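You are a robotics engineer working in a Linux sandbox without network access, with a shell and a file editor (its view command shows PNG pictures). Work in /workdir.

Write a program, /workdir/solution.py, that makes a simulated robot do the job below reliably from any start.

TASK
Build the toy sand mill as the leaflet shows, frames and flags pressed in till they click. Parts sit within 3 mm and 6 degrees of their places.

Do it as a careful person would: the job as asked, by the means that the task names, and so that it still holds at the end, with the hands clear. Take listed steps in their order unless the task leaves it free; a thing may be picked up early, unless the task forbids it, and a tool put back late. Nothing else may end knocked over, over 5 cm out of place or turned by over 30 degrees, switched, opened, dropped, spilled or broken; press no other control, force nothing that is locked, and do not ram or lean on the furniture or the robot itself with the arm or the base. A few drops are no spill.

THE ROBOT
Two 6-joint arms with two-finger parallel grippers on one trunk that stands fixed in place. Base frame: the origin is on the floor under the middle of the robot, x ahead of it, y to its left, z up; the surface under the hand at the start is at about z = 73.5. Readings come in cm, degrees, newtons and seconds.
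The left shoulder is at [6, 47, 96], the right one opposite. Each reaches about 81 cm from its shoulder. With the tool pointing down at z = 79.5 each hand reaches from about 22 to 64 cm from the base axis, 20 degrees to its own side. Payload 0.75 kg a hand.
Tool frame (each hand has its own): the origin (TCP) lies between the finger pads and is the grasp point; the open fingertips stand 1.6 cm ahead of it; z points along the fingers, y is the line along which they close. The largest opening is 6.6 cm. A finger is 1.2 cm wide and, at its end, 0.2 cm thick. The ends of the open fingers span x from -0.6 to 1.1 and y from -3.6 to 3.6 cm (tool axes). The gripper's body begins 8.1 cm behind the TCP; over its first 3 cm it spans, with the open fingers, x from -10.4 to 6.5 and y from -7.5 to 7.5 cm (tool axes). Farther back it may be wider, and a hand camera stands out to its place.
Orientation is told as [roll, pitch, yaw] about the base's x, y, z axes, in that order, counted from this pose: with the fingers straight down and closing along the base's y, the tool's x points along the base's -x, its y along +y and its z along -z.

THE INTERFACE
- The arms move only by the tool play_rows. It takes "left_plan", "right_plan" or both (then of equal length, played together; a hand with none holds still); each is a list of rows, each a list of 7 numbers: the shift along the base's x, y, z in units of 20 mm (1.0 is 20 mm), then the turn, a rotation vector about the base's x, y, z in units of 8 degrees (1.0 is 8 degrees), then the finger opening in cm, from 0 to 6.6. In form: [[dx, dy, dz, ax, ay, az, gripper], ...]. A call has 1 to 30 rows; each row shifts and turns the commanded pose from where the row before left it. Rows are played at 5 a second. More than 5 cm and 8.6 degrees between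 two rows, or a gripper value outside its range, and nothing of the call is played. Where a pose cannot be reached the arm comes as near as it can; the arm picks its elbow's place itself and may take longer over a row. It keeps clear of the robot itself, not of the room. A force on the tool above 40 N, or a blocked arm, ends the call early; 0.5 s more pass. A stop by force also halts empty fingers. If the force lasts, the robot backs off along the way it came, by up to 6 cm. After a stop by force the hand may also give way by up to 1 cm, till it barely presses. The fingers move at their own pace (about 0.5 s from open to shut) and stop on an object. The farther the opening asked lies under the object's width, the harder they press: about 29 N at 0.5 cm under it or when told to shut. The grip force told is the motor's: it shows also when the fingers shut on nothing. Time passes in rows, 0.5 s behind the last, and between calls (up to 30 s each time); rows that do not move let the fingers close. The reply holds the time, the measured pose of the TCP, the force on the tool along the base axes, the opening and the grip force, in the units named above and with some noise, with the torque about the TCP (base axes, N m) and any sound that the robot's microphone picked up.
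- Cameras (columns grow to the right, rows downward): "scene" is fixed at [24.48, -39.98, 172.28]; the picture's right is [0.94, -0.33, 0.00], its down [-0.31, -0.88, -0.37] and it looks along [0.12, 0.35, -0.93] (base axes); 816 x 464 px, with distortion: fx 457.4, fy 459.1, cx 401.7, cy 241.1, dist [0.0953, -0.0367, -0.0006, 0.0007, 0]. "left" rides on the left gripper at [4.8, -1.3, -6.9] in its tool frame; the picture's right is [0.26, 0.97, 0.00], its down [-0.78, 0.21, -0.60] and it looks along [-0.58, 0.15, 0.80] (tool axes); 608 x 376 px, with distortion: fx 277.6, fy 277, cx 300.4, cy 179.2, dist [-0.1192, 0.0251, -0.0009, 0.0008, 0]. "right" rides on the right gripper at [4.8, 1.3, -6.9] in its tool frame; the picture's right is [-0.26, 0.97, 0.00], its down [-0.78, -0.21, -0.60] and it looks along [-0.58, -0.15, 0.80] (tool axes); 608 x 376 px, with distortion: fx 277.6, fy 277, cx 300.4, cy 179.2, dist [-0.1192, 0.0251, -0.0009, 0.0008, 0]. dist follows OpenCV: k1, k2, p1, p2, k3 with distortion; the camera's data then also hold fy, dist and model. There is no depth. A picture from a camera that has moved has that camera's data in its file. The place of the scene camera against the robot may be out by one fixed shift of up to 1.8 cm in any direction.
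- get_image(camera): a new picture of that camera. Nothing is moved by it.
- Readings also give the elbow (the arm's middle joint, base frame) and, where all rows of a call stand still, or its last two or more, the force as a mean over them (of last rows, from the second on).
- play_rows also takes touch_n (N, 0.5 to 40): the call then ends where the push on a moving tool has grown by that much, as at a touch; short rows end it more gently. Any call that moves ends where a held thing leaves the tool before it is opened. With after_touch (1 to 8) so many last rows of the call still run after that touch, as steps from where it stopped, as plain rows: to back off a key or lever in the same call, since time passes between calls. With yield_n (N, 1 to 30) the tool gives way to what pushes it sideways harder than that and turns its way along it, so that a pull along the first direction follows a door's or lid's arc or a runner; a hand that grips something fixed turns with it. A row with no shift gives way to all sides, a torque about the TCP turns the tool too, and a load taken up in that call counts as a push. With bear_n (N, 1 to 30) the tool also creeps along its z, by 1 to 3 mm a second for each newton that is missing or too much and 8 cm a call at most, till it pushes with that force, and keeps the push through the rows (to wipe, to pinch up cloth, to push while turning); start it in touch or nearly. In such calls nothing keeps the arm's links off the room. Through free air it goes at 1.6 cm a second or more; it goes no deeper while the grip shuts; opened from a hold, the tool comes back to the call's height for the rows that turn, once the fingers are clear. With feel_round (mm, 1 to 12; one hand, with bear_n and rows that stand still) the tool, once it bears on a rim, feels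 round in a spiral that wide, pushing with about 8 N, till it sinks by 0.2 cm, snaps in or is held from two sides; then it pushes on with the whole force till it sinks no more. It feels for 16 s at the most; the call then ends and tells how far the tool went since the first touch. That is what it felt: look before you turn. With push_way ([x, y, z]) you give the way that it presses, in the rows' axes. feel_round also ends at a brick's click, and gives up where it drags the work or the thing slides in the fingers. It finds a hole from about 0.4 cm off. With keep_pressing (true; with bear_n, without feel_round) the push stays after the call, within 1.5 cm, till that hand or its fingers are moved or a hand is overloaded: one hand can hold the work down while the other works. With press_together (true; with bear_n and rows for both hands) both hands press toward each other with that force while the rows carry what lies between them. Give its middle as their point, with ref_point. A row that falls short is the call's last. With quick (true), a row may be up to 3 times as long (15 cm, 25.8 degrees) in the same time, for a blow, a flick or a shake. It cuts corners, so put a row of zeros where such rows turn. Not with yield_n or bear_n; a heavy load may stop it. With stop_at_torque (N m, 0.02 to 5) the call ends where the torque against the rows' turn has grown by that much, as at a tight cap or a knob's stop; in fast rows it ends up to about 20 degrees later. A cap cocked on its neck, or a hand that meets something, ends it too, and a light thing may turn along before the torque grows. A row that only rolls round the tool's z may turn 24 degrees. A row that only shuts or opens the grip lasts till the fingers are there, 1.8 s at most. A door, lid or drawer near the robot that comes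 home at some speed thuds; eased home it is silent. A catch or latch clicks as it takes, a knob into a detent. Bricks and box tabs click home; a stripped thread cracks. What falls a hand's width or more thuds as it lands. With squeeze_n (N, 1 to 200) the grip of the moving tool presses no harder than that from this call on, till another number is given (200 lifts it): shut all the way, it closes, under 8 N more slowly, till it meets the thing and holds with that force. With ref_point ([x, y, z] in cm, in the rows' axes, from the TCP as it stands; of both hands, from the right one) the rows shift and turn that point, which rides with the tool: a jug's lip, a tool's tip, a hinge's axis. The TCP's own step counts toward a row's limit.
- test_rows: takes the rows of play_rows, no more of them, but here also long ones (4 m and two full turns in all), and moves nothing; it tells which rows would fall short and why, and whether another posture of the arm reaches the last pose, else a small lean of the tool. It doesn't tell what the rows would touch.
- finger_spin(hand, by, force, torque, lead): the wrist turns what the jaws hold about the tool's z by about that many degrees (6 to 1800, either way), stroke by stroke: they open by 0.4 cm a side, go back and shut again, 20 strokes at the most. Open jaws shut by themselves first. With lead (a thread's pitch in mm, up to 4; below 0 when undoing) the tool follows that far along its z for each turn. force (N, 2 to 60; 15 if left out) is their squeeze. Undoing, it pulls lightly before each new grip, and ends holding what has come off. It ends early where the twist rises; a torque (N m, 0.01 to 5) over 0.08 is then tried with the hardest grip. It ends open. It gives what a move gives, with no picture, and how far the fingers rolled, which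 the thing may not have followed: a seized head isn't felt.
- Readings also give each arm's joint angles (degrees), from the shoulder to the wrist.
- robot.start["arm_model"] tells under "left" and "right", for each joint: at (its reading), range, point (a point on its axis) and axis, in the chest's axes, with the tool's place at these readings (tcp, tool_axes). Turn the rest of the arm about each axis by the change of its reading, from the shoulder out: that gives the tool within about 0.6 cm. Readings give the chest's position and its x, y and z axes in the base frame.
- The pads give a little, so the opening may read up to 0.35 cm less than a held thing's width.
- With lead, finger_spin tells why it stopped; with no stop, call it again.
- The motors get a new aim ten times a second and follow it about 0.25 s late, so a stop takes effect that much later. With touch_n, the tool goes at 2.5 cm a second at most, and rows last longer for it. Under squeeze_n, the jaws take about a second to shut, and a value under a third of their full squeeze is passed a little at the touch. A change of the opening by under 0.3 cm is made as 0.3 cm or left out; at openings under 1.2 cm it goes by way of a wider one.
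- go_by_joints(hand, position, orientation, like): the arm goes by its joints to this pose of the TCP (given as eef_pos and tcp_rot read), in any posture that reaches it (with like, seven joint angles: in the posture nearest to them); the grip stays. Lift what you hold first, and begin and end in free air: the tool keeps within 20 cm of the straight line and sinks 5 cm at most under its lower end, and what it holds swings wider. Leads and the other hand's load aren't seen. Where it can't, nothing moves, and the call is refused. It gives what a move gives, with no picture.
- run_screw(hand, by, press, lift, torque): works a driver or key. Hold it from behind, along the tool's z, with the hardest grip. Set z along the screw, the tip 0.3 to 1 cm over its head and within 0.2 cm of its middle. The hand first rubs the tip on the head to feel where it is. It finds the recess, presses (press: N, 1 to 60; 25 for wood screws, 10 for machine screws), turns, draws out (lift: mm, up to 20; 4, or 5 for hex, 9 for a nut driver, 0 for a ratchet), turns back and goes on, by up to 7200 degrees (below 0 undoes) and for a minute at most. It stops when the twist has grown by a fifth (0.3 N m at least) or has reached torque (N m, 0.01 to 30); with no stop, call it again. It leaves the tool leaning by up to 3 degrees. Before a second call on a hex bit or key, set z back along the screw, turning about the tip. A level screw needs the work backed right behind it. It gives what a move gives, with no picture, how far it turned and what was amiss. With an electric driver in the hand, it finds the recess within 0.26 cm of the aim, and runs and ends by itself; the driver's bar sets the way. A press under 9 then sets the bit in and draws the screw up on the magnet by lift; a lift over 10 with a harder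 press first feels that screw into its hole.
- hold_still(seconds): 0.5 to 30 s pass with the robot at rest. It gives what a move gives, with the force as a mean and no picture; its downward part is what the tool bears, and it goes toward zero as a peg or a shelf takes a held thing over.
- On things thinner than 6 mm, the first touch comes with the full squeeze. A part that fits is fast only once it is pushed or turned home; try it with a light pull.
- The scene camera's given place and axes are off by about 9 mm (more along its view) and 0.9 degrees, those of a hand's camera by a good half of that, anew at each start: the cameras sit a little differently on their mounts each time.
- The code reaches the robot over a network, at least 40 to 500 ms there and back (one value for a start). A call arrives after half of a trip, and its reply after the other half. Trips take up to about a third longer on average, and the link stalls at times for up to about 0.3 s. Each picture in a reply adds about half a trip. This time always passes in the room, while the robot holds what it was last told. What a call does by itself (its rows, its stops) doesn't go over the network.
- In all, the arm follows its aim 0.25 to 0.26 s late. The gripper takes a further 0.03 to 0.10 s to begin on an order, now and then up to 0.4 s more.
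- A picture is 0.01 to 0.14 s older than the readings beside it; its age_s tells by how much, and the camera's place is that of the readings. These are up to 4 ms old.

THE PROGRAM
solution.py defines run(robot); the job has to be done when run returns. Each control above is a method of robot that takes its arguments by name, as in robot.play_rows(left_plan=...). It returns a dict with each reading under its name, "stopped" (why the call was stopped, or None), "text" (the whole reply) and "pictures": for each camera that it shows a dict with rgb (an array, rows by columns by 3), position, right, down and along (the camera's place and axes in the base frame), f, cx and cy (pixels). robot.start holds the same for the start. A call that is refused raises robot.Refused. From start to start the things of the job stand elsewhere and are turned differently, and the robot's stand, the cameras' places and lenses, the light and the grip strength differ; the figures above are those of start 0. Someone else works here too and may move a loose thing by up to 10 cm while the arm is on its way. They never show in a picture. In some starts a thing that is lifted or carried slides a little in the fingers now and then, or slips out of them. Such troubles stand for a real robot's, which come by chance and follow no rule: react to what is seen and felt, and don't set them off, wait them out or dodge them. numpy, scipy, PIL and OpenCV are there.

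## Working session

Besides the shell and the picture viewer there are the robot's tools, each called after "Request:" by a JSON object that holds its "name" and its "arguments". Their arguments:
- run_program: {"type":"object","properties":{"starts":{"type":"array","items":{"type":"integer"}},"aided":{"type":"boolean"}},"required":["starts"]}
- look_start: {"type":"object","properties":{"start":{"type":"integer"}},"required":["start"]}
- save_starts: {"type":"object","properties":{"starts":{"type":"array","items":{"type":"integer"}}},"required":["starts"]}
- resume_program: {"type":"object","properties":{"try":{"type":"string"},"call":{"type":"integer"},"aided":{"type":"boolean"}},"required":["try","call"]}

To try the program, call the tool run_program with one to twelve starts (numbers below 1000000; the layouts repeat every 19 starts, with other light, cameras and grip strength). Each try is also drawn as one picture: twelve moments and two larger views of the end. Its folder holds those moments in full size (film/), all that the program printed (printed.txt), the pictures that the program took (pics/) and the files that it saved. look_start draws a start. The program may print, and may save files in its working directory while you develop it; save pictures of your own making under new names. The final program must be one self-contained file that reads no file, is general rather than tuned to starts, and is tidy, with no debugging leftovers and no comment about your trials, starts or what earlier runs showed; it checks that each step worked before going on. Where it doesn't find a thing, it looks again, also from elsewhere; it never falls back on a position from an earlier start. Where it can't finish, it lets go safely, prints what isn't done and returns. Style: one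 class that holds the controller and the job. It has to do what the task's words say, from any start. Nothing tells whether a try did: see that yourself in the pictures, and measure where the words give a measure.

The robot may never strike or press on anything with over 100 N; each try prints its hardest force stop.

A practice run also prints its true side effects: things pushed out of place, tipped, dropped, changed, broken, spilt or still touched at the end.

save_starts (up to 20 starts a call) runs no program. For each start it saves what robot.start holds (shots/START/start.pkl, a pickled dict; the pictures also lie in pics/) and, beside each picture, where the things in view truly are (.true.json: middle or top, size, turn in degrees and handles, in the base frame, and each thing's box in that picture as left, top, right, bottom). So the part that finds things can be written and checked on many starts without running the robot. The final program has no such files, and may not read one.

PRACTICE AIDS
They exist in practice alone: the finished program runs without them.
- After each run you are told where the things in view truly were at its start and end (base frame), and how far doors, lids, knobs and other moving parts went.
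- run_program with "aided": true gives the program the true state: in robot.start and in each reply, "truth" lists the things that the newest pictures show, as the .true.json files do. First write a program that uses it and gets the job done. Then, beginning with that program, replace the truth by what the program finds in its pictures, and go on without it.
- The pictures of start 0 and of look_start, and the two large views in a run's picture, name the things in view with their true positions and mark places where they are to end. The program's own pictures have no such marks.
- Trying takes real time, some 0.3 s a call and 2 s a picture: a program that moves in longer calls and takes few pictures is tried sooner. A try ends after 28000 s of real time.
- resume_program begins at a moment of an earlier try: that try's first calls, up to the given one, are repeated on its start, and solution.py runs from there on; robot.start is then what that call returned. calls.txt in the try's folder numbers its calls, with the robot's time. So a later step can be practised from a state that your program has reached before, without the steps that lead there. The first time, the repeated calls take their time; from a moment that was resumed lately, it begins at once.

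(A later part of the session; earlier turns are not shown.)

View /workdir/tmp/m.png

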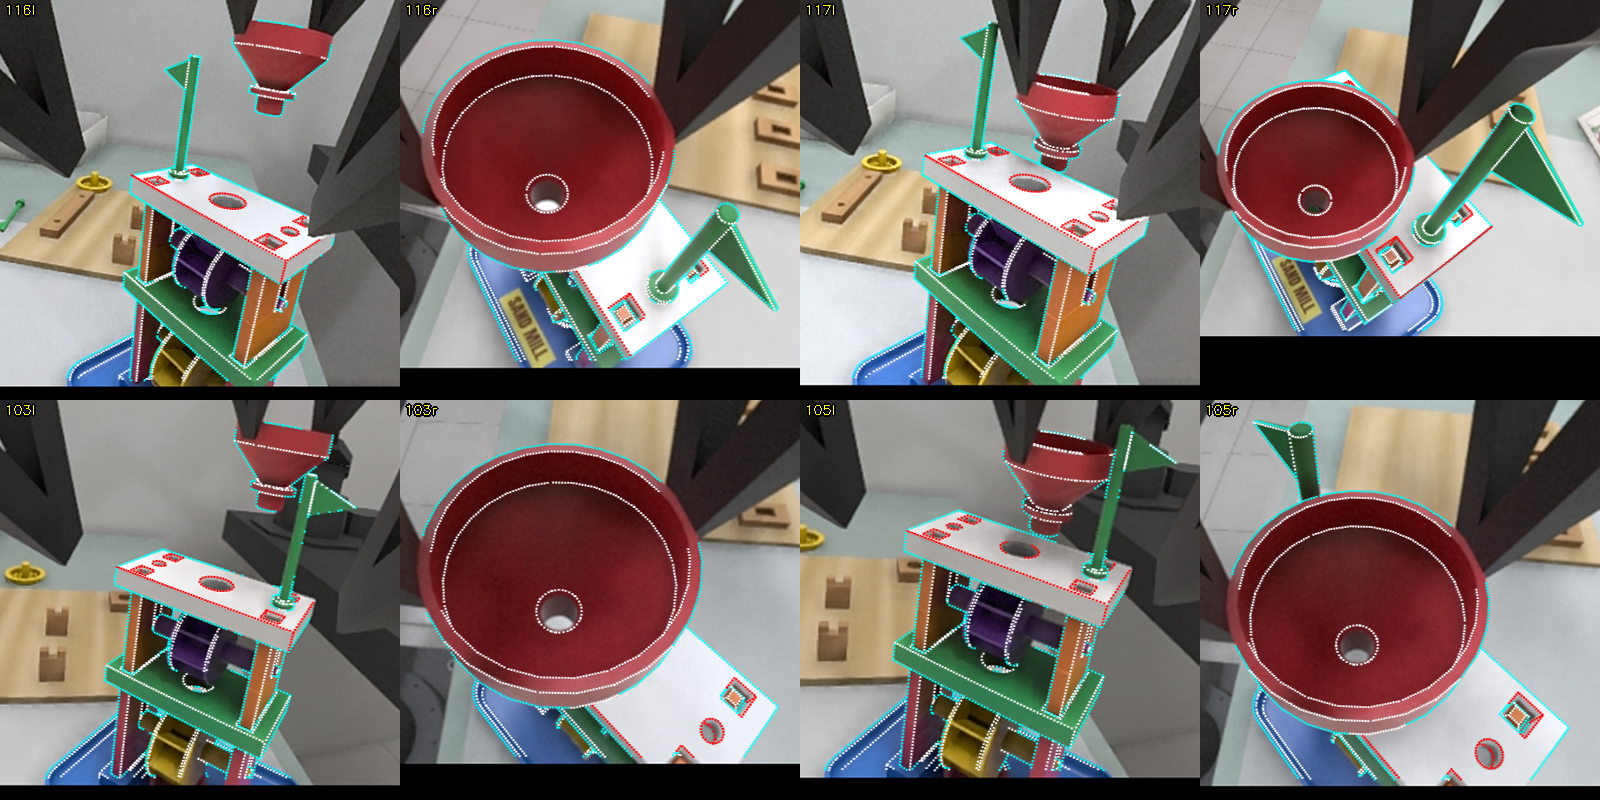

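```bash
cd /workdir && wc -l src/*.py && cat build.sh && sed -n 1,520p src/g_robot.py
```

```text
   80 src/a_geom.py
   95 src/b_kin.py
   92 src/c_mesh.py
   51 src/cc_hand.py
  232 src/d_parts.py
  298 src/e_vision.py
  174 src/f_search.py
  747 src/g_robot.py
 1769 total
#!/bin/bash
# build.sh [tail]: concatenates the sources; with a tail, a development version
cd /workdir; cat $(ls src/*.py | LC_ALL=C sort) > solution.py
if [ -n "$1" ]; then cat devtools.py devwrap.py $1 >> solution.py; fi
python -c "import ast;ast.parse(open('solution.py').read())" && wc -l solution.py
# --------------------------------------------------------------------------------- controller

ROW = np.array([2.0, 2, 2, 8, 8, 8])                        # One unit of each number of a row.
SPRING = np.array([200.0, 246, 170, 90, 90, 60])            # Each joint's stiffness in N m per radian.
SIGHT = {hand: unit(np.array([-0.45, -0.12 * side, 0.885])) for hand, side in SIDE.items()}   # Between the fingers.

# Where the left hand looks to see its half of the table, and how it is turned: x, y, yaw, tilt.
SURVEY = (43, 22, 0, -5), (47, -2, -60, 8), (42, 20, -100, -5), (38, 38, -10, -10), (55, 27, 0, 0), (42, 30, 70, 0)
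MIDDLE = -4.0       # The y of the line between the two halves.
WORK_AREA = (27, -56), (50, 48)     # Where a part may be put down for a while.
SLACK, LEAST_SLACK = 1.2, 0.7       # How much wider than a part the fingers open.
HANDS_APART = 4.5   # The room that the two hands leave between them.
TRIES = 9           # How often a part is taken up at most.


class MillBuilder:
    """Drives the two arms and builds the mill with them."""

    def __init__(self, robot):
        self.robot, self.mishaps = robot, (RuntimeError, robot.Refused)
        self.arms = {hand: self.new_arm(hand) for hand in SIDE}
        self.things, self.basin, self.boards = [], None, []
        self.clicks = 0         # Parts that were heard to snap in, less those that popped out.
        self.bad_poses = []     # Where the hands were when something went wrong with the part in work.
        self.take_in(robot.start)

    # ------------------------------------------------------------------------------ readings

    @staticmethod
    def told_tool(reply, hand):
        rotation = Rotation.from_euler("xyz", reply[hand + "_tcp_rot"], degrees=True).as_matrix()
        return pose(reply[hand + "_eef_pos"], rotation @ DOWN)

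    @staticmethod
    def told_camera(picture):
        axes = np.array([picture["right"], picture["down"], picture["along"]]).T
        return pose(picture["position"], Rotation.from_matrix(axes).as_matrix())

    def new_arm(self, hand):
        """An arm's state.  `bias` is what its true joint angles have more than the readings."""
        tool, picture = self.told_tool(self.robot.start, hand), self.robot.start["pictures"][hand]
        mount = inv(tool) @ self.told_camera(picture)
        return SimpleNamespace(
            hand=hand, command=tool, opening=WIDEST, bias=np.zeros(6),
            told_mount=mount, mount=mount, white=white_of(picture["rgb"]))

    def set_joints(self, arm, told):
        arm.q = inverse(arm.hand, told) + arm.bias
        arm.pose = forward(arm.hand, arm.q)

    def take_in(self, reply):
        self.reply = reply
        heard = " ".join(line for line in reply["text"].split("\n") if line.startswith("heard"))
        self.clicks += heard.count("snap") + heard.count("click") - heard.count("pop")
        for hand, arm in self.arms.items():
            self.set_joints(arm, self.told_tool(reply, hand))
            arm.width = reply[hand + "_width"]

    def look(self, arm, picture=None):
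        """A view from this arm's camera."""
        picture = picture or self.robot.get_image(camera=arm.hand)["pictures"][arm.hand]
        self.set_joints(arm, self.told_camera(picture) @ inv(arm.told_mount))
        view = make_view(picture, arm.white, arm.pose @ arm.mount)
        view.arm, view.readings = arm, arm.q - arm.bias
        for hand, each in self.arms.items():
            view.tools[hand] = each.pose
            block_fingers(view, each.pose, each.width)
        return view

    # -------------------------------------------------------------------------------- motion

    @staticmethod
    def command_for(arm, q, way=0.0):
        """The pose to ask for so that the joints, which move the given way, end at these angles."""
        return forward(arm.hand, q - arm.bias - lag(q - arm.bias, way))

    def play(self, arm, commands):
        """Plays a list of commanded poses, one a row."""
        rows = []
        for command in commands:
            step = offset(arm.command, command)
            count = int(max(norm(step[:3]) / 4.9, norm(step[3:]) / 8.5)) + 1
            rows += [[*(step / count / ROW).tolist(), float(arm.opening)]] * count
            arm.command = command
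        for first in range(0, len(rows), 30):
            self.take_in(self.robot.play_rows(**{arm.hand + "_plan": rows[first:first + 30]}))
            why = self.reply["stopped"] or "out of reach" in self.reply["text"] and "out of reach"
            if why:
                self.reset_command(arm)
                raise RuntimeError(f"the {arm.hand} arm stopped short: {why}")

    def reset_command(self, arm):
        """Commands an arm to stay where it is, so that its command is known again."""
        arm.command = self.command_for(arm, arm.q)
        angles = Rotation.from_matrix(arm.command[:3, :3] @ DOWN).as_euler("xyz", degrees=True)
        with suppress(self.robot.Refused):
            self.take_in(self.robot.go_by_joints(hand=arm.hand, position=arm.command[:3, 3].tolist(),
                                                 orientation=angles.tolist(), like=self.reply[arm.hand + "_joint angles"]))

    def glide(self, arm, stops, step, rest=0):
        """Moves the joints through these stops, `step` cm a row, and lets them rest for some rows."""
        path = joint_path(arm.hand, [arm.q, *stops], step)
        commands = [self.command_for(arm, b, b - a) for a, b in zip([arm.q] * 2 + path, path)]
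        self.play(arm, commands + commands[-1:] * rest)

    def set_fingers(self, arm, opening):
        arm.opening = min(opening, WIDEST)
        self.play(arm, [arm.command] * 2)

    # ---------------------------------------------------------------------- finding things

    def fit_mount(self, arm, picture):
        """Finds where the camera truly sits on the hand, from the outlines of the fingers."""
        view = self.look(arm, picture)
        view.pose, view.blocked = arm.mount, 0 * view.blocked
        fingers = SimpleNamespace(mesh=mesh(finger_faces(arm.width, (3.4, 0))), colour="black", core=None)
        loosen(view, 0.5, 0.4)
        fit([view], [thing(fingers, pose())], (30, 20, 12, 7, 5, 3, 2, 2))
        arm.mount = view.pose

    @staticmethod
    def aimed(arm, point, yaw, tilt, distance):
        """The tool pose from which the camera sees a point between the fingers."""
        return pose(point, attitude(yaw, tilt)) @ pose(-arm.mount[:3, 3] - distance * SIGHT[arm.hand])

    def survey_poses(self, arm):
        side = SIDE[arm.hand]
        return [self.aimed(arm, (x, MIDDLE - side * (y - MIDDLE), TABLE), -side * yaw, tilt, 39) for x, y, yaw, tilt in SURVEY]

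    def calibrate(self, views):
        """Finds the errors of the joints' readings, from the boards and the basin, which lie still and level."""
        (near, right), (far, left) = TABLE_TOP
        regions = {"basin": TABLE_TOP, "frame board": ((near, MIDDLE), (far, left)), "wheel board": ((near, right), (far, MIDDLE))}
        finds = [(view, search([view], KINDS[name], [], region)) for view in views for name, region in regions.items()]
        finds = [(view, find) for view, find in finds if find and find.merit > 0.3]
        if {find.kind.name for _, find in finds} != set(regions):
            raise RuntimeError("the basin and the two boards were not all found")
        sightings = [(view, list(regions).index(find.kind.name), inv(view.pose) @ find.pose,
                      np.linalg.cholesky(np.linalg.inv(4 * find.spread + np.diag([0.02] * 3 + [0.09] * 3))).T)
                     for view, find in finds]

        def unpack(numbers):
            return (dict(zip(SIDE, numbers[:12].reshape(2, 6))),
                    [pose((x, y, TABLE), turn(yaw * Z)) for x, y, yaw in numbers[12:].reshape(3, 3)])

        def errors(numbers):
            biases, places = unpack(numbers)
            result = [numbers[:12] / 2.5]
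            for view, index, relative, weight in sightings:
                seen = forward(view.arm.hand, view.readings + biases[view.arm.hand]) @ view.arm.mount @ relative
                result.append(weight @ offset(nearest_twin(KINDS["basin"], seen, places[index]), places[index]))
            return np.concatenate(result)

        best = [max((find for _, find in finds if find.kind.name == name), key=lambda find: find.merit) for name in regions]
        numbers = np.r_[np.zeros(12), np.ravel([(*find.pose[:2, 3], heading(find.pose[:, 0])) for find in best])]
        for loss in ("soft_l1", "cauchy"):
            numbers = least_squares(errors, numbers, loss=loss, f_scale=2.0, max_nfev=25).x
        biases, places = unpack(numbers)
        for hand, arm in self.arms.items():
            arm.bias = biases[hand]
        for view in views:
            view.pose = forward(view.arm.hand, view.readings + view.arm.bias) @ view.arm.mount
        self.things = [thing(KINDS[name], place) for name, place in zip(regions, places)]
        self.basin, *self.boards = self.things
        self.take_in(self.reply)

    def survey(self):
        """Looks the table over with both hands and finds every part."""
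        views = []
        for hand, arm in self.arms.items():
            self.fit_mount(arm, self.robot.start["pictures"][hand])
            views.append(self.look(arm, self.robot.start["pictures"][hand]))
            self.reset_command(arm)
        for hand, arm in self.arms.items():
            self.park(self.arms[OTHER[hand]])
            for tool in self.survey_poses(arm):
                self.travel(arm, tool)
                views.append(self.look(arm))
        self.calibrate(views)
        self.read_label(views)
        for name, _, _ in LEAFLET:
            for _ in range(1 + KINDS[name].clicks):
                part = search(views[2:], KINDS[name], self.things)
                if convincing(part):
                    self.things.append(part)

    def read_label(self, views):
        """Turns the basin's axes so that its label, which is not blue, is at -y."""
        strip = np.linspace((-2.5, -4.2, 0.4), (2.5, -4.2, 0.4), 12)
        yellow = np.zeros(2)
        for view in views:
            pixels = pixels_of(view, apply(self.basin.pose, [strip, strip * (1, -1, 1)]))
            colours = sample(view.image, pixels)
            yellow += (in_picture(view, pixels) & (colours[..., 0] - colours[..., 2] > 0.12)).sum(1)
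        if yellow[1] > yellow[0]:
            self.basin.pose = self.basin.pose @ self.basin.kind.twins[1]

    def others(self, part):
        return [each for each in self.things if each is not part]

    def group(self, base):
        """A base and all that is set into it."""
        return [each for each in self.things if base is each or base is each.base]

    def vantage(self, arm, point, yaw, distance):
        """A free pose from which the hand sees a point from above, turned about as asked, or None."""
        tree, options = self.obstacles(), []
        for more, tilt, farther in product(range(-180, 180, 15), (-10, 0, 12, 25), (0, 2, 4, 9, 15)):
            tool = self.aimed(arm, point, yaw + more, tilt, distance + farther)
            q = posture(arm.hand, tool)
            if q is not None and tool[2, 3] > TABLE + 12.5:
                options.append((strain(q) + abs(more) / 40 + abs(tilt) / 15 + farther / 4, q, tool))
        options.sort(key=lambda option: option[0])
        return next((tool for _, q, tool in options if self.room(arm_balls(arm.hand, q, WIDEST), tree) > 2), None)

    def find(self, its_kind, near=None, known=None):
        """Looks for a part that is none of the known things: around a point first, then all over the table."""
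        arms = [arm for arm in self.arms.values() if not self.load_of(arm)]
        stops = [(arm, tool) for arm in arms for tool in self.survey_poses(arm)]
        if near is not None:
            arms.sort(key=lambda arm: norm(near - SHOULDER[arm.hand]))
            point = np.r_[near[:2], TABLE + 1]
            stops[:0] = [(arm, self.vantage(arm, point, heading(point - SHOULDER[arm.hand]) + more, 34))
                         for arm in arms for more in (0, 70, -70)]
        views, tree = [], self.obstacles()
        for arm, tool in stops:
            if tool is None or self.room(arm_balls(arm.hand, inverse(arm.hand, tool), WIDEST), tree) < 1:
                continue
            arm.opening = WIDEST
            self.travel(arm, tool)
            views.append(self.look(arm))
            part = search(views[-3:], its_kind, known or self.things) if len(views) > 1 else None
            if convincing(part):
                return part
        raise RuntimeError(f"no {its_kind.name} was found")

    def find_again(self, part):
        """Looks for a part, or for the basin with all that is in it, that is not where it was."""
        known = [each for each in self.others(part) if each.base is not part]
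        found = self.find(part.kind, middle_of(part), known)
        part.pose, part.base, part.lost = nearest_twin(part.kind, found.pose, place_of(part)), None, False

    @staticmethod
    def lose(part, why):
        attach(part, None)
        part.lost = True
        raise RuntimeError(f"the {part.kind.name} {why}")

    # ------------------------------------------------------------------------ keeping clear

    def load_of(self, arm):
        return next((part for part in self.things if part.base is arm), None)

    def floor(self, points):
        """Height of the table or of a board under each point."""
        return TABLE + BOARD * np.any([off_board(board, points) < 0.15 for board in self.boards], 0)

    def obstacles(self, without=None, extra=()):
        """Points of all that stands on the table and on the boards, ready to be asked for the nearest."""
        standing = [each for each in self.others(without) if not (each.base and each.base.hand)]
        points = np.vstack([0 * Z] + [apply(place_of(each), each.kind.cloud) for each in (*standing, *extra)])
        return cKDTree(points[np.abs(points[:, 2] - self.floor(points) + 0.4) > 0.65], balanced_tree=False)

    def room(self, balls, tree):
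        """The room that a hand has beyond what it needs.  The fingertips may touch the floor."""
        centres, radius, need = balls[:, :3], balls[:, 3], balls[:, 4]
        beside = tree.query(centres, eps=0.1, distance_upper_bound=7.5)[0]
        return (np.minimum(beside, centres[:, 2] - self.floor(centres) + 0.6) - radius - need).min()

    def route(self, arm, tool):
        """The lowest way to a pose over all that stands between: joint stops, and whether it is clear."""
        hand, tree, load = arm.hand, self.obstacles(), self.load_of(arm)
        other, width = self.arms[OTHER[hand]], max(arm.width, arm.opening)
        its_balls = arm_balls(other.hand, other.q, other.width)
        points = load and apply(load.pose, thinned(load.kind.cloud, 1.2))
        end, best = inverse(hand, tool), None
        if end is None:
            raise RuntimeError(f"the {hand} arm does not reach that far")
        for more in (None, 0, 3, 6, 10, 14, 19, 25):
            top = max(arm.pose[2, 3], tool[2, 3]) + (more or 0)
            stops = [inverse(hand, raised(hand, p, top - p[2, 3])) for p in (arm.pose, tool) if top > p[2, 3] + 0.5]
            stops = [np.clip(q, JOINT_LOW, JOINT_HIGH) for q in stops if more is not None] + [end]
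            balls = [arm_balls(hand, q, width, points) for q in [arm.q] + joint_path(hand, [arm.q] + stops, 2.5)]
            gaps = np.array([gap_between(each, its_balls) for each in balls])
            spare = np.array([(self.room(each, tree), 2 - clutter(each) / 2) for each in balls])
            gone = np.cumsum([0] + [norm(b - a, axis=1).mean() for a, b in zip(balls, balls[1:])])[:, None]
            need = np.minimum(np.minimum(spare[0] + 0.25 * gone, spare[-1] + 0.25 * (gone[-1] - gone)) - 0.5, 2.0)
            margin = min((spare - need).min(), (gaps.min() + 1 - min(HANDS_APART, gaps[0])) / 2)
            if margin > -0.1:
                return stops, True
            if not best or margin > best[0] + 0.1:
                best = margin, stops
        return best[1], False

    def travel(self, arm, tool):
        """Takes a hand to a pose in free air.  The other one makes way if it has to."""
        stops, clear = self.route(arm, tool)
        other = self.arms[OTHER[arm.hand]]
        if not clear and norm(offset(other.pose, self.parked(other))[:3]) > 3:
            self.glide(other, self.route(other, self.parked(other))[0], 3.0)
            stops, _ = self.route(arm, tool)
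        self.glide(arm, stops, 2.2 if self.load_of(arm) else 3.5)

    @staticmethod
    def parked(arm):
        return pose((32, -38 * SIDE[arm.hand], 103), attitude(18 * SIDE[arm.hand]))

    def park(self, arm):
        self.travel(arm, self.parked(arm))

    # ---------------------------------------------------------------------------- fine moves

    def nudge(self, arm, tool, point):
        """One short step toward a pose.  What counts most is a point given in the tool's axes.  Returns what is left."""
        here, there = arm.pose @ pose(point), tool @ pose(point)
        weight = np.array([50, 50, 30, 3, 3, 4])
        slope = weight[:, None] * jacobian(arm.hand, arm.q, here[:3, 3])
        way = np.linalg.solve(slope.T @ slope + 2 * np.eye(6), slope.T @ (weight * offset(here, there)))
        self.glide(arm, [arm.q + way], 0.7, 1)
        return offset(arm.pose @ pose(point), there)

    def settle(self, arm, tool, point, tolerance, tries=4):
        """Steps till the point is within the tolerance and the hand is straight."""
        for _ in range(tries):
            error = self.nudge(arm, tool, point)
            if norm(error[:2]) < tolerance and abs(error[2]) < 0.25 and norm(error[3:]) < 1:
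                break

    def lift(self, arm, by, step=0.5):
        """Moves the hand straight from where it is."""
        count = int(norm(by) / 1.5) + 1
        stops = [inverse(arm.hand, moved(arm.pose, by * (k + 1) / count)) for k in range(count)]
        if any(q is None or q[2] < JOINT_LOW[2] - 6 for q in stops):
            stops = [inverse(arm.hand, raised(arm.hand, arm.pose, by[2]))]
        self.glide(arm, stops, step)

    def push(self, arm, q, point, force, rows=3):
        """Winds up the soft joints so that, at these angles, a point presses with this force and no other."""
        slope = jacobian(arm.hand, q, point)[:3]
        wind = np.degrees(np.degrees(slope.T @ force) / 100 / SPRING)
        start, end = inverse(arm.hand, arm.command), inverse(arm.hand, self.command_for(arm, q + wind, wind))
        self.play(arm, [forward(arm.hand, each) for each in np.linspace(start, end, rows + 1)[1:]])

    # ------------------------------------------------------------------------------ planning

    @staticmethod
    def site(its_pose, base=None, supports=()):
        """A place for a part, in the axes of its base."""
        return SimpleNamespace(pose=its_pose, base=base, supports=supports)

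    @staticmethod
    def site_pose(site):
        """Where a site is now, following the parts on which it lies."""
        shifts = [offset(site.pose, each.pose @ inv(each.seat) @ site.pose) for each in site.supports if each.kind.axis is None]
        shifts += [np.r_[apply(each.pose, apply(inv(each.seat), site.pose[:3, 3])) - site.pose[:3, 3], 0 * Z]
                   for each in site.supports if each.kind.axis is Z]
        return carrier_of(site) @ moved(site.pose, *np.mean(shifts or [np.zeros(6)], 0).reshape(2, 3))

    def way_in(self, part, site, hand):
        """The shifts from a site through which a hand brings a part: from above and from its own side.

        The funnel and the sieve come down beside the mill and go in level, under a pennant.
        """
        along, across = carrier_of(site)[:3, :2].T
        inward = unit((SHOULDER[hand] - self.site_pose(site)[:3, 3]) * (1, 1, 0))
        sideways = np.cross(Z, inward)
        lead = 0.8 * inward + np.copysign(0.65, sideways @ along) * sideways
        way = [1.6 * lead + 2.2 * Z, 1.1 * lead + 0.9 * Z]
        if site.base is self.basin and part.kind.name in ("funnel", "sieve"):
            beside = along + np.copysign(3.2, across @ inward) * across
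            way = [beside + 4.5 * Z, beside + 0.55 * Z, 0.55 * beside + 0.4 * Z]
        return np.array(way + [0.55 * lead + 0.38 * Z]) + part.kind.entry * Z

    def above_floor(self, tool, width):
        """The tool pose raised so that the fingertips just touch the floor, if they were below it."""
        tips = apply(tool, fingertips(width))
        return moved(tool, np.clip((self.floor(tips) - tips[:, 2]).max(), 0, 0.6) * Z)

    def holds(self, part, place, ways, slack, grips=None, least=-0.2):
        """The hands and grips that can hold a part in this place and along each hand's way, with cost and tool pose."""
        place = levelled(part.kind, place)
        tree, around, found = self.obstacles(part, [thing(part.kind, place)]), self.obstacles(part), {}
        for hand, (number, each) in product(ways, enumerate(grips or part.kind.grips)):
            width, options = min(each.width + slack, WIDEST), []
            for twin in part.kind.twins:
                tool = place @ twin @ each.tool
                if tool[2, 2] < -0.42 and abs(tool[2, 1]) < 0.65 and posture(hand, tool) is not None:
                    stops = [self.above_floor(tool, width)] + [moved(tool, shift) for shift in ways[hand]]
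                    joints = [posture(hand, stop) for stop in stops]
                    cost = max(map(strain, joints)) + 2 * (1 + tool[2, 2]) + 12 * tool[2, 1] ** 2 + each.cost / 2
                    cost += sum(4 * (norm(offset(tool, bad).reshape(2, 3), axis=1) < (8, 20)).all() for bad in self.bad_poses)
                    options.append((cost, tool, joints))
            best = np.inf
            for cost, tool, joints in sorted(options, key=lambda option: option[0]):
                if cost >= best:
                    break
                balls = arm_balls(hand, joints[0], width)
                spare = self.room(balls, tree)
                for q in joints[1:] if spare > least else ():
                    spare = min(spare, self.room(arm_balls(hand, q, each.width), around))
                cost += 14 * max(0.4 - spare, 0) ** 2 + 2 * max(clutter(balls), 0)
                if spare > least and cost < best:
                    best, found[hand, number] = cost, SimpleNamespace(cost=cost, tool=tool)
        return found

    def site_holds(self, part, site):
        ways = {hand: self.way_in(part, site, hand)[:-1] for hand in SIDE}
        return self.holds(part, self.site_pose(site), ways, LEAST_SLACK if site.base is self.basin else SLACK)

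    @staticmethod
    def link(here, there):
        """The cheapest hold that two places have in common, and its cost."""
        return min(((here[key].cost + there[key].cost, key) for key in here if key in there), default=(np.inf, None))

    def free_spots(self, part):
        """Level spots with room around them, the best first, each with the height of its floor."""
        (near, right), (far, left) = WORK_AREA
        spots = np.array([(x, y, TABLE + 2) for x in range(near, far) for y in range(right, left)])
        room = np.minimum(self.obstacles(part).query(spots)[0], 10)
        for board in self.boards:
            room[np.abs(off_board(board, spots)) < 0.5 * (part.kind.mesh.high - part.kind.mesh.low).max()] = 0
        shoulder = min(SHOULDER.values(), key=lambda each: norm(each - middle_of(part)))
        merit = room - 0.4 * np.maximum(np.abs(norm((spots - shoulder)[:, :2], axis=1) - 40) - 6, 0)
        merit -= 0.04 * norm(spots - middle_of(part), axis=1)
        for _ in range(2):
            spot = spots[merit.argmax()]
            merit[norm(spots - spot, axis=1) < 8] = -np.inf
            yield np.r_[spot[:2], self.floor(spot[None])]

    def stopovers(self, part):
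        """Batches of places where a part can be put down to be taken anew: in its stands, then on free spots."""
        its_kind, tree = part.kind, self.obstacles(part)
        board, stands, yaws = {"flag": (1, FLAG_STANDS, range(0, 360, 45)), "funnel": (1, [FUNNEL_STAND], [0]),
                               "frame": (0, FRAME_STANDS, [90])}.get(its_kind.name.split()[-1], (0, (), ()))
        board = self.boards[board]
        yield [self.site(pose(stand, turn(yaw * Z)), board) for stand in stands for yaw in yaws
               if tree.query(apply(board.pose, stand + 1.5 * Z))[0] > 1.3]
        places = [place for rest, place in resting_poses(its_kind, 45) if rest or not stands]
        for spot in self.free_spots(part):
            yield [self.site(moved(place, spot - np.r_[apply(place, its_kind.mesh.middle)[:2], TABLE]))
                   for place in places]

    def plan(self, part, goal):
        """The next move of a part toward a site: the arm, the grip, the tool pose and where it goes first."""
        here = self.holds(part, place_of(part), dict.fromkeys(SIDE, [2.5 * Z]), SLACK,
                          [each.before for each in part.kind.grips])
        ends = [SimpleNamespace(site=goal, holds=self.site_holds(part, goal), cost=0.0)]

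        def cheapest(start):
            return min(((self.link(start, end.holds)[0] + end.cost, k) for k, end in enumerate(ends)))

        for batch in self.stopovers(part) if here and part is not self.basin else ():
            if cheapest(here)[0] < 14 + 10 * (len(ends) > 1):
                break
            stops = [SimpleNamespace(site=site, holds=self.site_holds(part, site), cost=np.inf) for site in batch]
            ends += stops
            for stop in ends[1:] * 2:
                stop.cost = min(stop.cost, cheapest(stop.holds)[0] + 4)
        cost, best = cheapest(here)
        if cost == np.inf:
            self.lose(part, "cannot be taken to its place from where it seems to lie")
        hand, number = key = self.link(here, ends[best].holds)[1]
        return self.arms[hand], part.kind.grips[number], here[key].tool, ends[best].site

    # ------------------------------------------------------------------------------- picking

    def spot(self, part, view):
        """Finds a loose part in a close view, where it was or nearby."""
        others, middle = self.others(part), middle_of(part)
        shift, _ = best_shift(view, visible_edges(view, [part]), 16)
        shift = view.pose[:3, :2] @ (shift / view.focal * apply(inv(view.pose), middle)[2])
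        finds = [thing(part.kind, moved(part.pose, shift)) for _ in range(2)]
        for find, reaches in zip(finds, ((10, 6, 4, 3, 2), (4, 4, 3, 2))):
            refine(find, [view], others, reaches)
        best = max(finds, key=likelihood)
        rival = search([view], part.kind, others, middle[:2] + [[-12], [12]])
        if rival and likelihood(rival) > 1.25 * likelihood(best):
            best = rival
        if best.merit < 0.28:
            self.lose(part, "is not where it was")
        part.pose = nearest_twin(part.kind, best.pose, part.pose)

    def come_near(self, part, goal):
        """Plans a move and looks at the part from close by, anew if that shows it elsewhere."""
        for _ in range(3):
            arm, hold, tool, site = self.plan(part, goal)
            planned, middle, yaw = part.pose, middle_of(part), heading(tool[:, 1]) - 90
            yaw += np.copysign(30, wrap(heading(middle - SHOULDER[arm.hand]) - yaw))
            vantage, arm.opening = self.vantage(arm, middle, yaw, 19), WIDEST
            self.travel(arm, raised(arm.hand, tool, 10) if vantage is None else vantage)
            view = self.look(arm)
            self.spot(part, view)
            if (misfit(part.kind, part.pose, planned) < (2, 20)).all():
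                arm.hold = hold
                return arm, tool, site, view
        return self.lose(part, "looks different each time")

    @staticmethod
    def grasp(part, hold, planned):
        """The tool pose for a grip that is most like the planned one, with the fingers side by side if they nearly are."""
        tool = nearest_twin(part.kind, part.pose, planned @ inv(hold.tool)) @ hold.tool
        tips, closing = tool @ pose(FINGERTIP * Z), tool[:3, 1]
        if abs(closing[2]) < 0.3:
            tips = moved(tips, vector=swing(closing, closing * (1, 1, 0)))
        return tips @ pose(-FINGERTIP * Z)

    def pick(self, part, goal):
        """Takes a part up.  Returns the arm and the site that the grip was chosen for."""
        attach(part, None)
        arm, tool, site, view = self.come_near(part, goal)
        hold, tip = arm.hold.before, FINGERTIP * Z
        arm.opening = min(hold.width + 3, WIDEST)
        self.travel(arm, raised(arm.hand, self.grasp(part, hold, tool) @ pose(-2.2 * Z), 2.6))
        refine(part, [view, self.look(arm)], self.others(part))
        if part.last_score < 0.28:
            self.lose(part, "is no longer where it was")
        tool, arm.opening = self.grasp(part, hold, tool), min(hold.width + SLACK, WIDEST)
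        self.settle(arm, raised(arm.hand, tool, 3.4 if part.kind.name.endswith("frame") else 2.2), tip, 0.25)
        for height in (1.3, 0.6, 0, 0):
            error = self.nudge(arm, moved(tool, height * Z), tip)
```

```bash
cd /workdir && sed -n 520,760p src/g_robot.py
```

```text
            error = self.nudge(arm, moved(tool, height * Z), tip)
            if error[2] < -0.7:
                self.lift(arm, 2.5 * Z)
                self.lose(part, "is in the way of the fingers")
            if not height and norm(error[:3]) < 0.13:
                break
        self.set_fingers(arm, arm.hold.width + 0.3)
        arm.opening = 0.0
        self.play(arm, [self.command_for(arm, arm.q)] * 3)
        if not self.holding(arm):
            self.lose(part, "was not caught by the fingers")
        attach(part, arm)
        part.pose = inv(arm.hold.tool) @ hold.tool @ part.pose
        arm.took_at, part.origin = arm.pose, place_of(part)
        upright = part.origin[2, 2] > 0.98 and part.kind.axis is not X
        self.lift(arm, (part.kind.entry + 1.5) * (part.origin[:3, 2] if upright else Z))
        if not self.holding(arm):
            self.lose(part, "slipped out of the fingers")
        fit_held(part, self.look(arm))
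        return arm, site

    @staticmethod
    def holding(arm):
        return arm.opening == 0 and abs(arm.width - arm.hold.width) < 0.42

    # ------------------------------------------------------------------------------- placing

    def post_helper(self, worker, point, tools):
        """Takes the other hand to where it sees the work from the side.  Returns it, or None if there is no such pose."""
        helper, tree, options = self.arms[OTHER[worker.hand]], self.obstacles(), []
        joints = [worker.q] + [inverse(worker.hand, tool) for tool in tools]
        busy = np.vstack([arm_balls(worker.hand, q, worker.width) for q in joints if q is not None])
        own = heading(point - (tools[0] @ worker.mount)[:3, 3])
        for yaw, tilt, distance in product(range(0, 360, 15), (20, 30, 40), (21, 25, 29, 34)):
            tool = self.aimed(helper, point, yaw, tilt, distance)
            q = posture(helper.hand, tool)
            if q is not None:
                cost = strain(q) + 2 * np.cos(np.radians(yaw - own)) ** 2 + distance / 5 - tilt / 20
                options.append((cost + norm(q - helper.q) / 150, q, tool))
        helper.opening = WIDEST
        for _, q, tool in sorted(options, key=lambda option: option[0]):
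            balls = arm_balls(helper.hand, q, WIDEST)
            if gap_between(balls, busy) > HANDS_APART and self.room(balls, tree) > 2 and self.route(helper, tool)[1]:
                with suppress(RuntimeError):
                    self.travel(helper, tool)
                return helper
        return None

    def sight(self, arm, helper, part, base):
        """Fits a part, and the base with all that is in it, to a view from each hand."""
        views = [self.look(each) for each in (helper, arm) if each]
        if helper:
            loosen(views[0], 0.3, 0.7)
        group = [each for each in self.group(base) if each is not part]
        level = pose((*base.pose[:2, 3], TABLE), turn(heading(base.pose[:, 0]) * Z))
        for each in group:
            if each.seat is not None:
                loosen(each, (0.08, 0.08, 0.04), 0.7, nearest_twin(each.kind, each.seat, each.pose))
        loosen(base, (0.5, 0.5, 0.25), (0.6, 0.6, 4), level)
        loosen(part, 0.3, 5)
        fit(views, group + [part], (12, 7, 4, 3, 2, 1.5), 3.0)
        if part.base is arm and part.score < 0.45:
            fit_held(part, views[-1])
        if base is self.basin and max(base.score, views[-1].score) < 0.3:
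            self.lose(base, "is not where it was")

    def place(self, arm, part, site):
        """Sets the held part into a site, presses it home, lets go and looks whether it sits."""
        its_kind, base, way = part.kind, site.base, self.way_in(part, site, arm.hand)
        grip_now = SimpleNamespace(tool=inv(part.pose), width=arm.hold.width, cost=0.0)
        found = self.holds(part, self.site_pose(site), {arm.hand: way[:-1]}, LEAST_SLACK, [grip_now], -0.7)
        if not found:
            raise RuntimeError(f"the {its_kind.name} sits in the fingers so that it cannot be put in")
        wanted = found[arm.hand, 0].tool @ part.pose

        def tool_at(shift):
            return moved(nearest_twin(its_kind, self.site_pose(site), wanted), shift) @ inv(part.pose)

        click = its_kind.clicks and base is self.basin
        self.travel(arm, tool_at(way[0]))
        helper = base and self.post_helper(arm, self.site_pose(site)[:3, 3], [tool_at(0 * Z), tool_at(way[1])])
        for aside in 0.18 * np.array([0 * Z, 0 * Z, X, -X, Y, -Y]):
            for shift in way[1:]:
                if base:
                    self.sight(arm, helper, part, base)
                self.settle(arm, tool_at(shift + aside), apply(part.pose, its_kind.foot), 0.3, 1 + 2 * (norm(shift[:2]) > 1))
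            if self.insert(arm, part, tool_at(aside), click) or not base:
                break
            self.lift(arm, (tool_at(way[-1])[2, 3] - arm.pose[2, 3]) * Z)
            self.nudge(arm, tool_at(way[1]), 0 * Z)
        else:
            raise RuntimeError(f"the {its_kind.name} does not go in")
        self.let_go(arm, part, base)
        if base:
            if click:
                part.pose = nearest_twin(its_kind, site.pose, part.pose)
            self.sight(arm, helper, part, base)
            shift, rotation = misfit(its_kind, place_of(part), self.site_pose(site))
            if base is self.basin and not click and (shift > 0.3 or rotation > 5):
                raise RuntimeError(f"the {its_kind.name} sits {10 * shift:.0f} mm and {rotation:.0f} degrees off")

    def insert(self, arm, part, home, click):
        """Lowers the held part till the tool is home, and presses: lightly, or till it clicks.  Says whether it went in."""
        foot, top = apply(part.pose, part.kind.foot), part.kind.entry + 0.3
        self.settle(arm, moved(home, top * Z), foot, 0.09)
        clicks = self.clicks
        for level in np.linspace(top, 0, int(top / 0.5) + 2)[1:]:
            height = -self.nudge(arm, moved(home, level * Z), foot)[2]
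            if height > 0.42:
                return False
        q, point = inverse(arm.hand, moved(arm.pose, -max(height, 0) * Z)), apply(arm.pose, foot)
        for force in (4, 8, 12, 16) if click else (2,):
            if self.clicks <= clicks:
                self.push(arm, q, point, -force * Z)
        is_down = (apply(arm.pose, foot) - apply(home, foot))[2] < 0.35
        self.push(arm, arm.q, point, 0 * Z)
        return self.clicks > clicks if click else is_down

    def let_go(self, arm, part, base):
        """Opens the fingers as far as there is room, and draws them back from the part."""
        tree = self.obstacles()
        width = min(arm.hold.width + SLACK, WIDEST)
        tight = self.room(arm_balls(arm.hand, arm.q, width), tree) < 0.1
        attach(part, base)
        self.set_fingers(arm, arm.hold.width + LEAST_SLACK if tight else width)
        self.draw_back(arm)

    def draw_back(self, arm):
        """Takes the open fingers off the work, the way that has the most room."""
        tree = self.obstacles()

        def room_along(way):
            joints = [inverse(arm.hand, moved(arm.pose, way * distance)) for distance in (1, 2, 3, 4.5)]
            return sum(-9 if q is None else min(self.room(arm_balls(arm.hand, q, arm.width), tree), 0.5) for q in joints)

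        self.lift(arm, 4.5 * max((-arm.pose[:3, 2], Z, unit(Z - arm.pose[:3, 2])), key=room_along))

    # ------------------------------------------------------------------------------- the job

    def free_hands(self):
        """After a mishap: a part that is still held goes back where it came from, and shut fingers open."""
        for arm in self.arms.values():
            part = self.load_of(arm)
            if part and self.holding(arm):
                with suppress(RuntimeError):
                    self.place(arm, part, self.site(part.origin))
            if part and self.holding(arm):
                self.travel(arm, raised(arm.hand, arm.took_at, part.kind.entry + 1.5))
                self.lift(arm, offset(arm.pose, arm.took_at)[:3] + 0.4 * Z)
            if arm.opening == 0:
                if part:
                    attach(part, None)
                    part.lost = True
                self.set_fingers(arm, max(arm.width, arm.hold.width) + SLACK)
                self.draw_back(arm)

    def bring(self, part, goal):
        """Gets a part into a site, by way of stopovers if it has to, and anew after a mishap."""
        self.bad_poses = []
        for _ in range(TRIES):
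            try:
                self.free_hands()
                for each in (self.basin, part):
                    if each.lost:
                        self.find_again(each)
                arm, site = self.pick(part, goal)
                self.place(arm, part, site)
                if site is goal:
                    return
            except self.mishaps as mishap:
                self.bad_poses += [arm.pose for arm in self.arms.values()]
                self.report(mishap)
        raise RuntimeError(f"the {part.kind.name} did not get to its place")

    @staticmethod
    def report(text):
        print(text)

    def set_basin(self):
        """Step 1: stands the basin on a free spot between the boards, where both hands reach it."""
        tree, rim = self.obstacles(self.basin), thinned(self.basin.kind.cloud, 1.0)
        nearest = max(35, *(board.pose[0, 3] - BOARD_HALF[0] + 5 for board in self.boards))

        def merit(place):
            points, (x, y) = apply(place, rim), place[:2, 3]
            room = min(tree.query(points)[0].min(), *(off_board(board, points).min() for board in self.boards))
            return 3 * min(room, 1.3) + min(room, 2.5) - 0.2 * abs(y - MIDDLE) - 0.3 * x

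        places = [pose((nearest + x, MIDDLE + y, TABLE), turn(-45 * Z)) for x in range(8) for y in np.arange(-12, 12, 0.5)]
        self.bring(self.basin, self.site(max(places, key=merit)))

    def steps(self):
        """The leaflet's further steps, as a kind, a place in the basin and what it sits on."""
        away = np.sign(self.basin.pose[:3, 0] @ (self.basin.pose[:3, 3] - SHOULDER["left"]))
        for name, height, support in LEAFLET:
            first = SPAN * (1 if name == "flag" else away)
            for x in (first, -first) if KINDS[name].clicks else (0,):
                yield KINDS[name], pose((x, 0, height)), support

    def do_step(self, its_kind, seat, support):
        if not any(each.kind is its_kind and each.seat is None for each in self.things):
            self.things.append(self.find(its_kind))
        part = next(each for each in self.things if each.kind is its_kind and each.seat is None)
        supports = [each for each in self.things if each.kind.name == support and each.seat is not None]
        self.bring(part, self.site(seat, self.basin, supports))
        part.seat, part.pose = seat, nearest_twin(its_kind, part.pose, seat)

    def build(self):
        """Does the job and ends with the hands clear.  If a step fails for good, it says what is left."""
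        left = ["basin"] + [name for name, _, _ in LEAFLET for _ in range(1 + KINDS[name].clicks)]
        try:
            self.survey()
            self.set_basin()
            left.pop(0)
            for step in self.steps():
                self.do_step(*step)
                left.pop(0)
        except self.mishaps as why:
            print(f"Stopped: {why}.  Not in place: {', '.join(left)}.")
        with suppress(*self.mishaps):
            self.free_hands()
        for arm in self.arms.values():
            with suppress(*self.mishaps):
                self.park(arm)


def run(robot):
    MillBuilder(robot).build()
```

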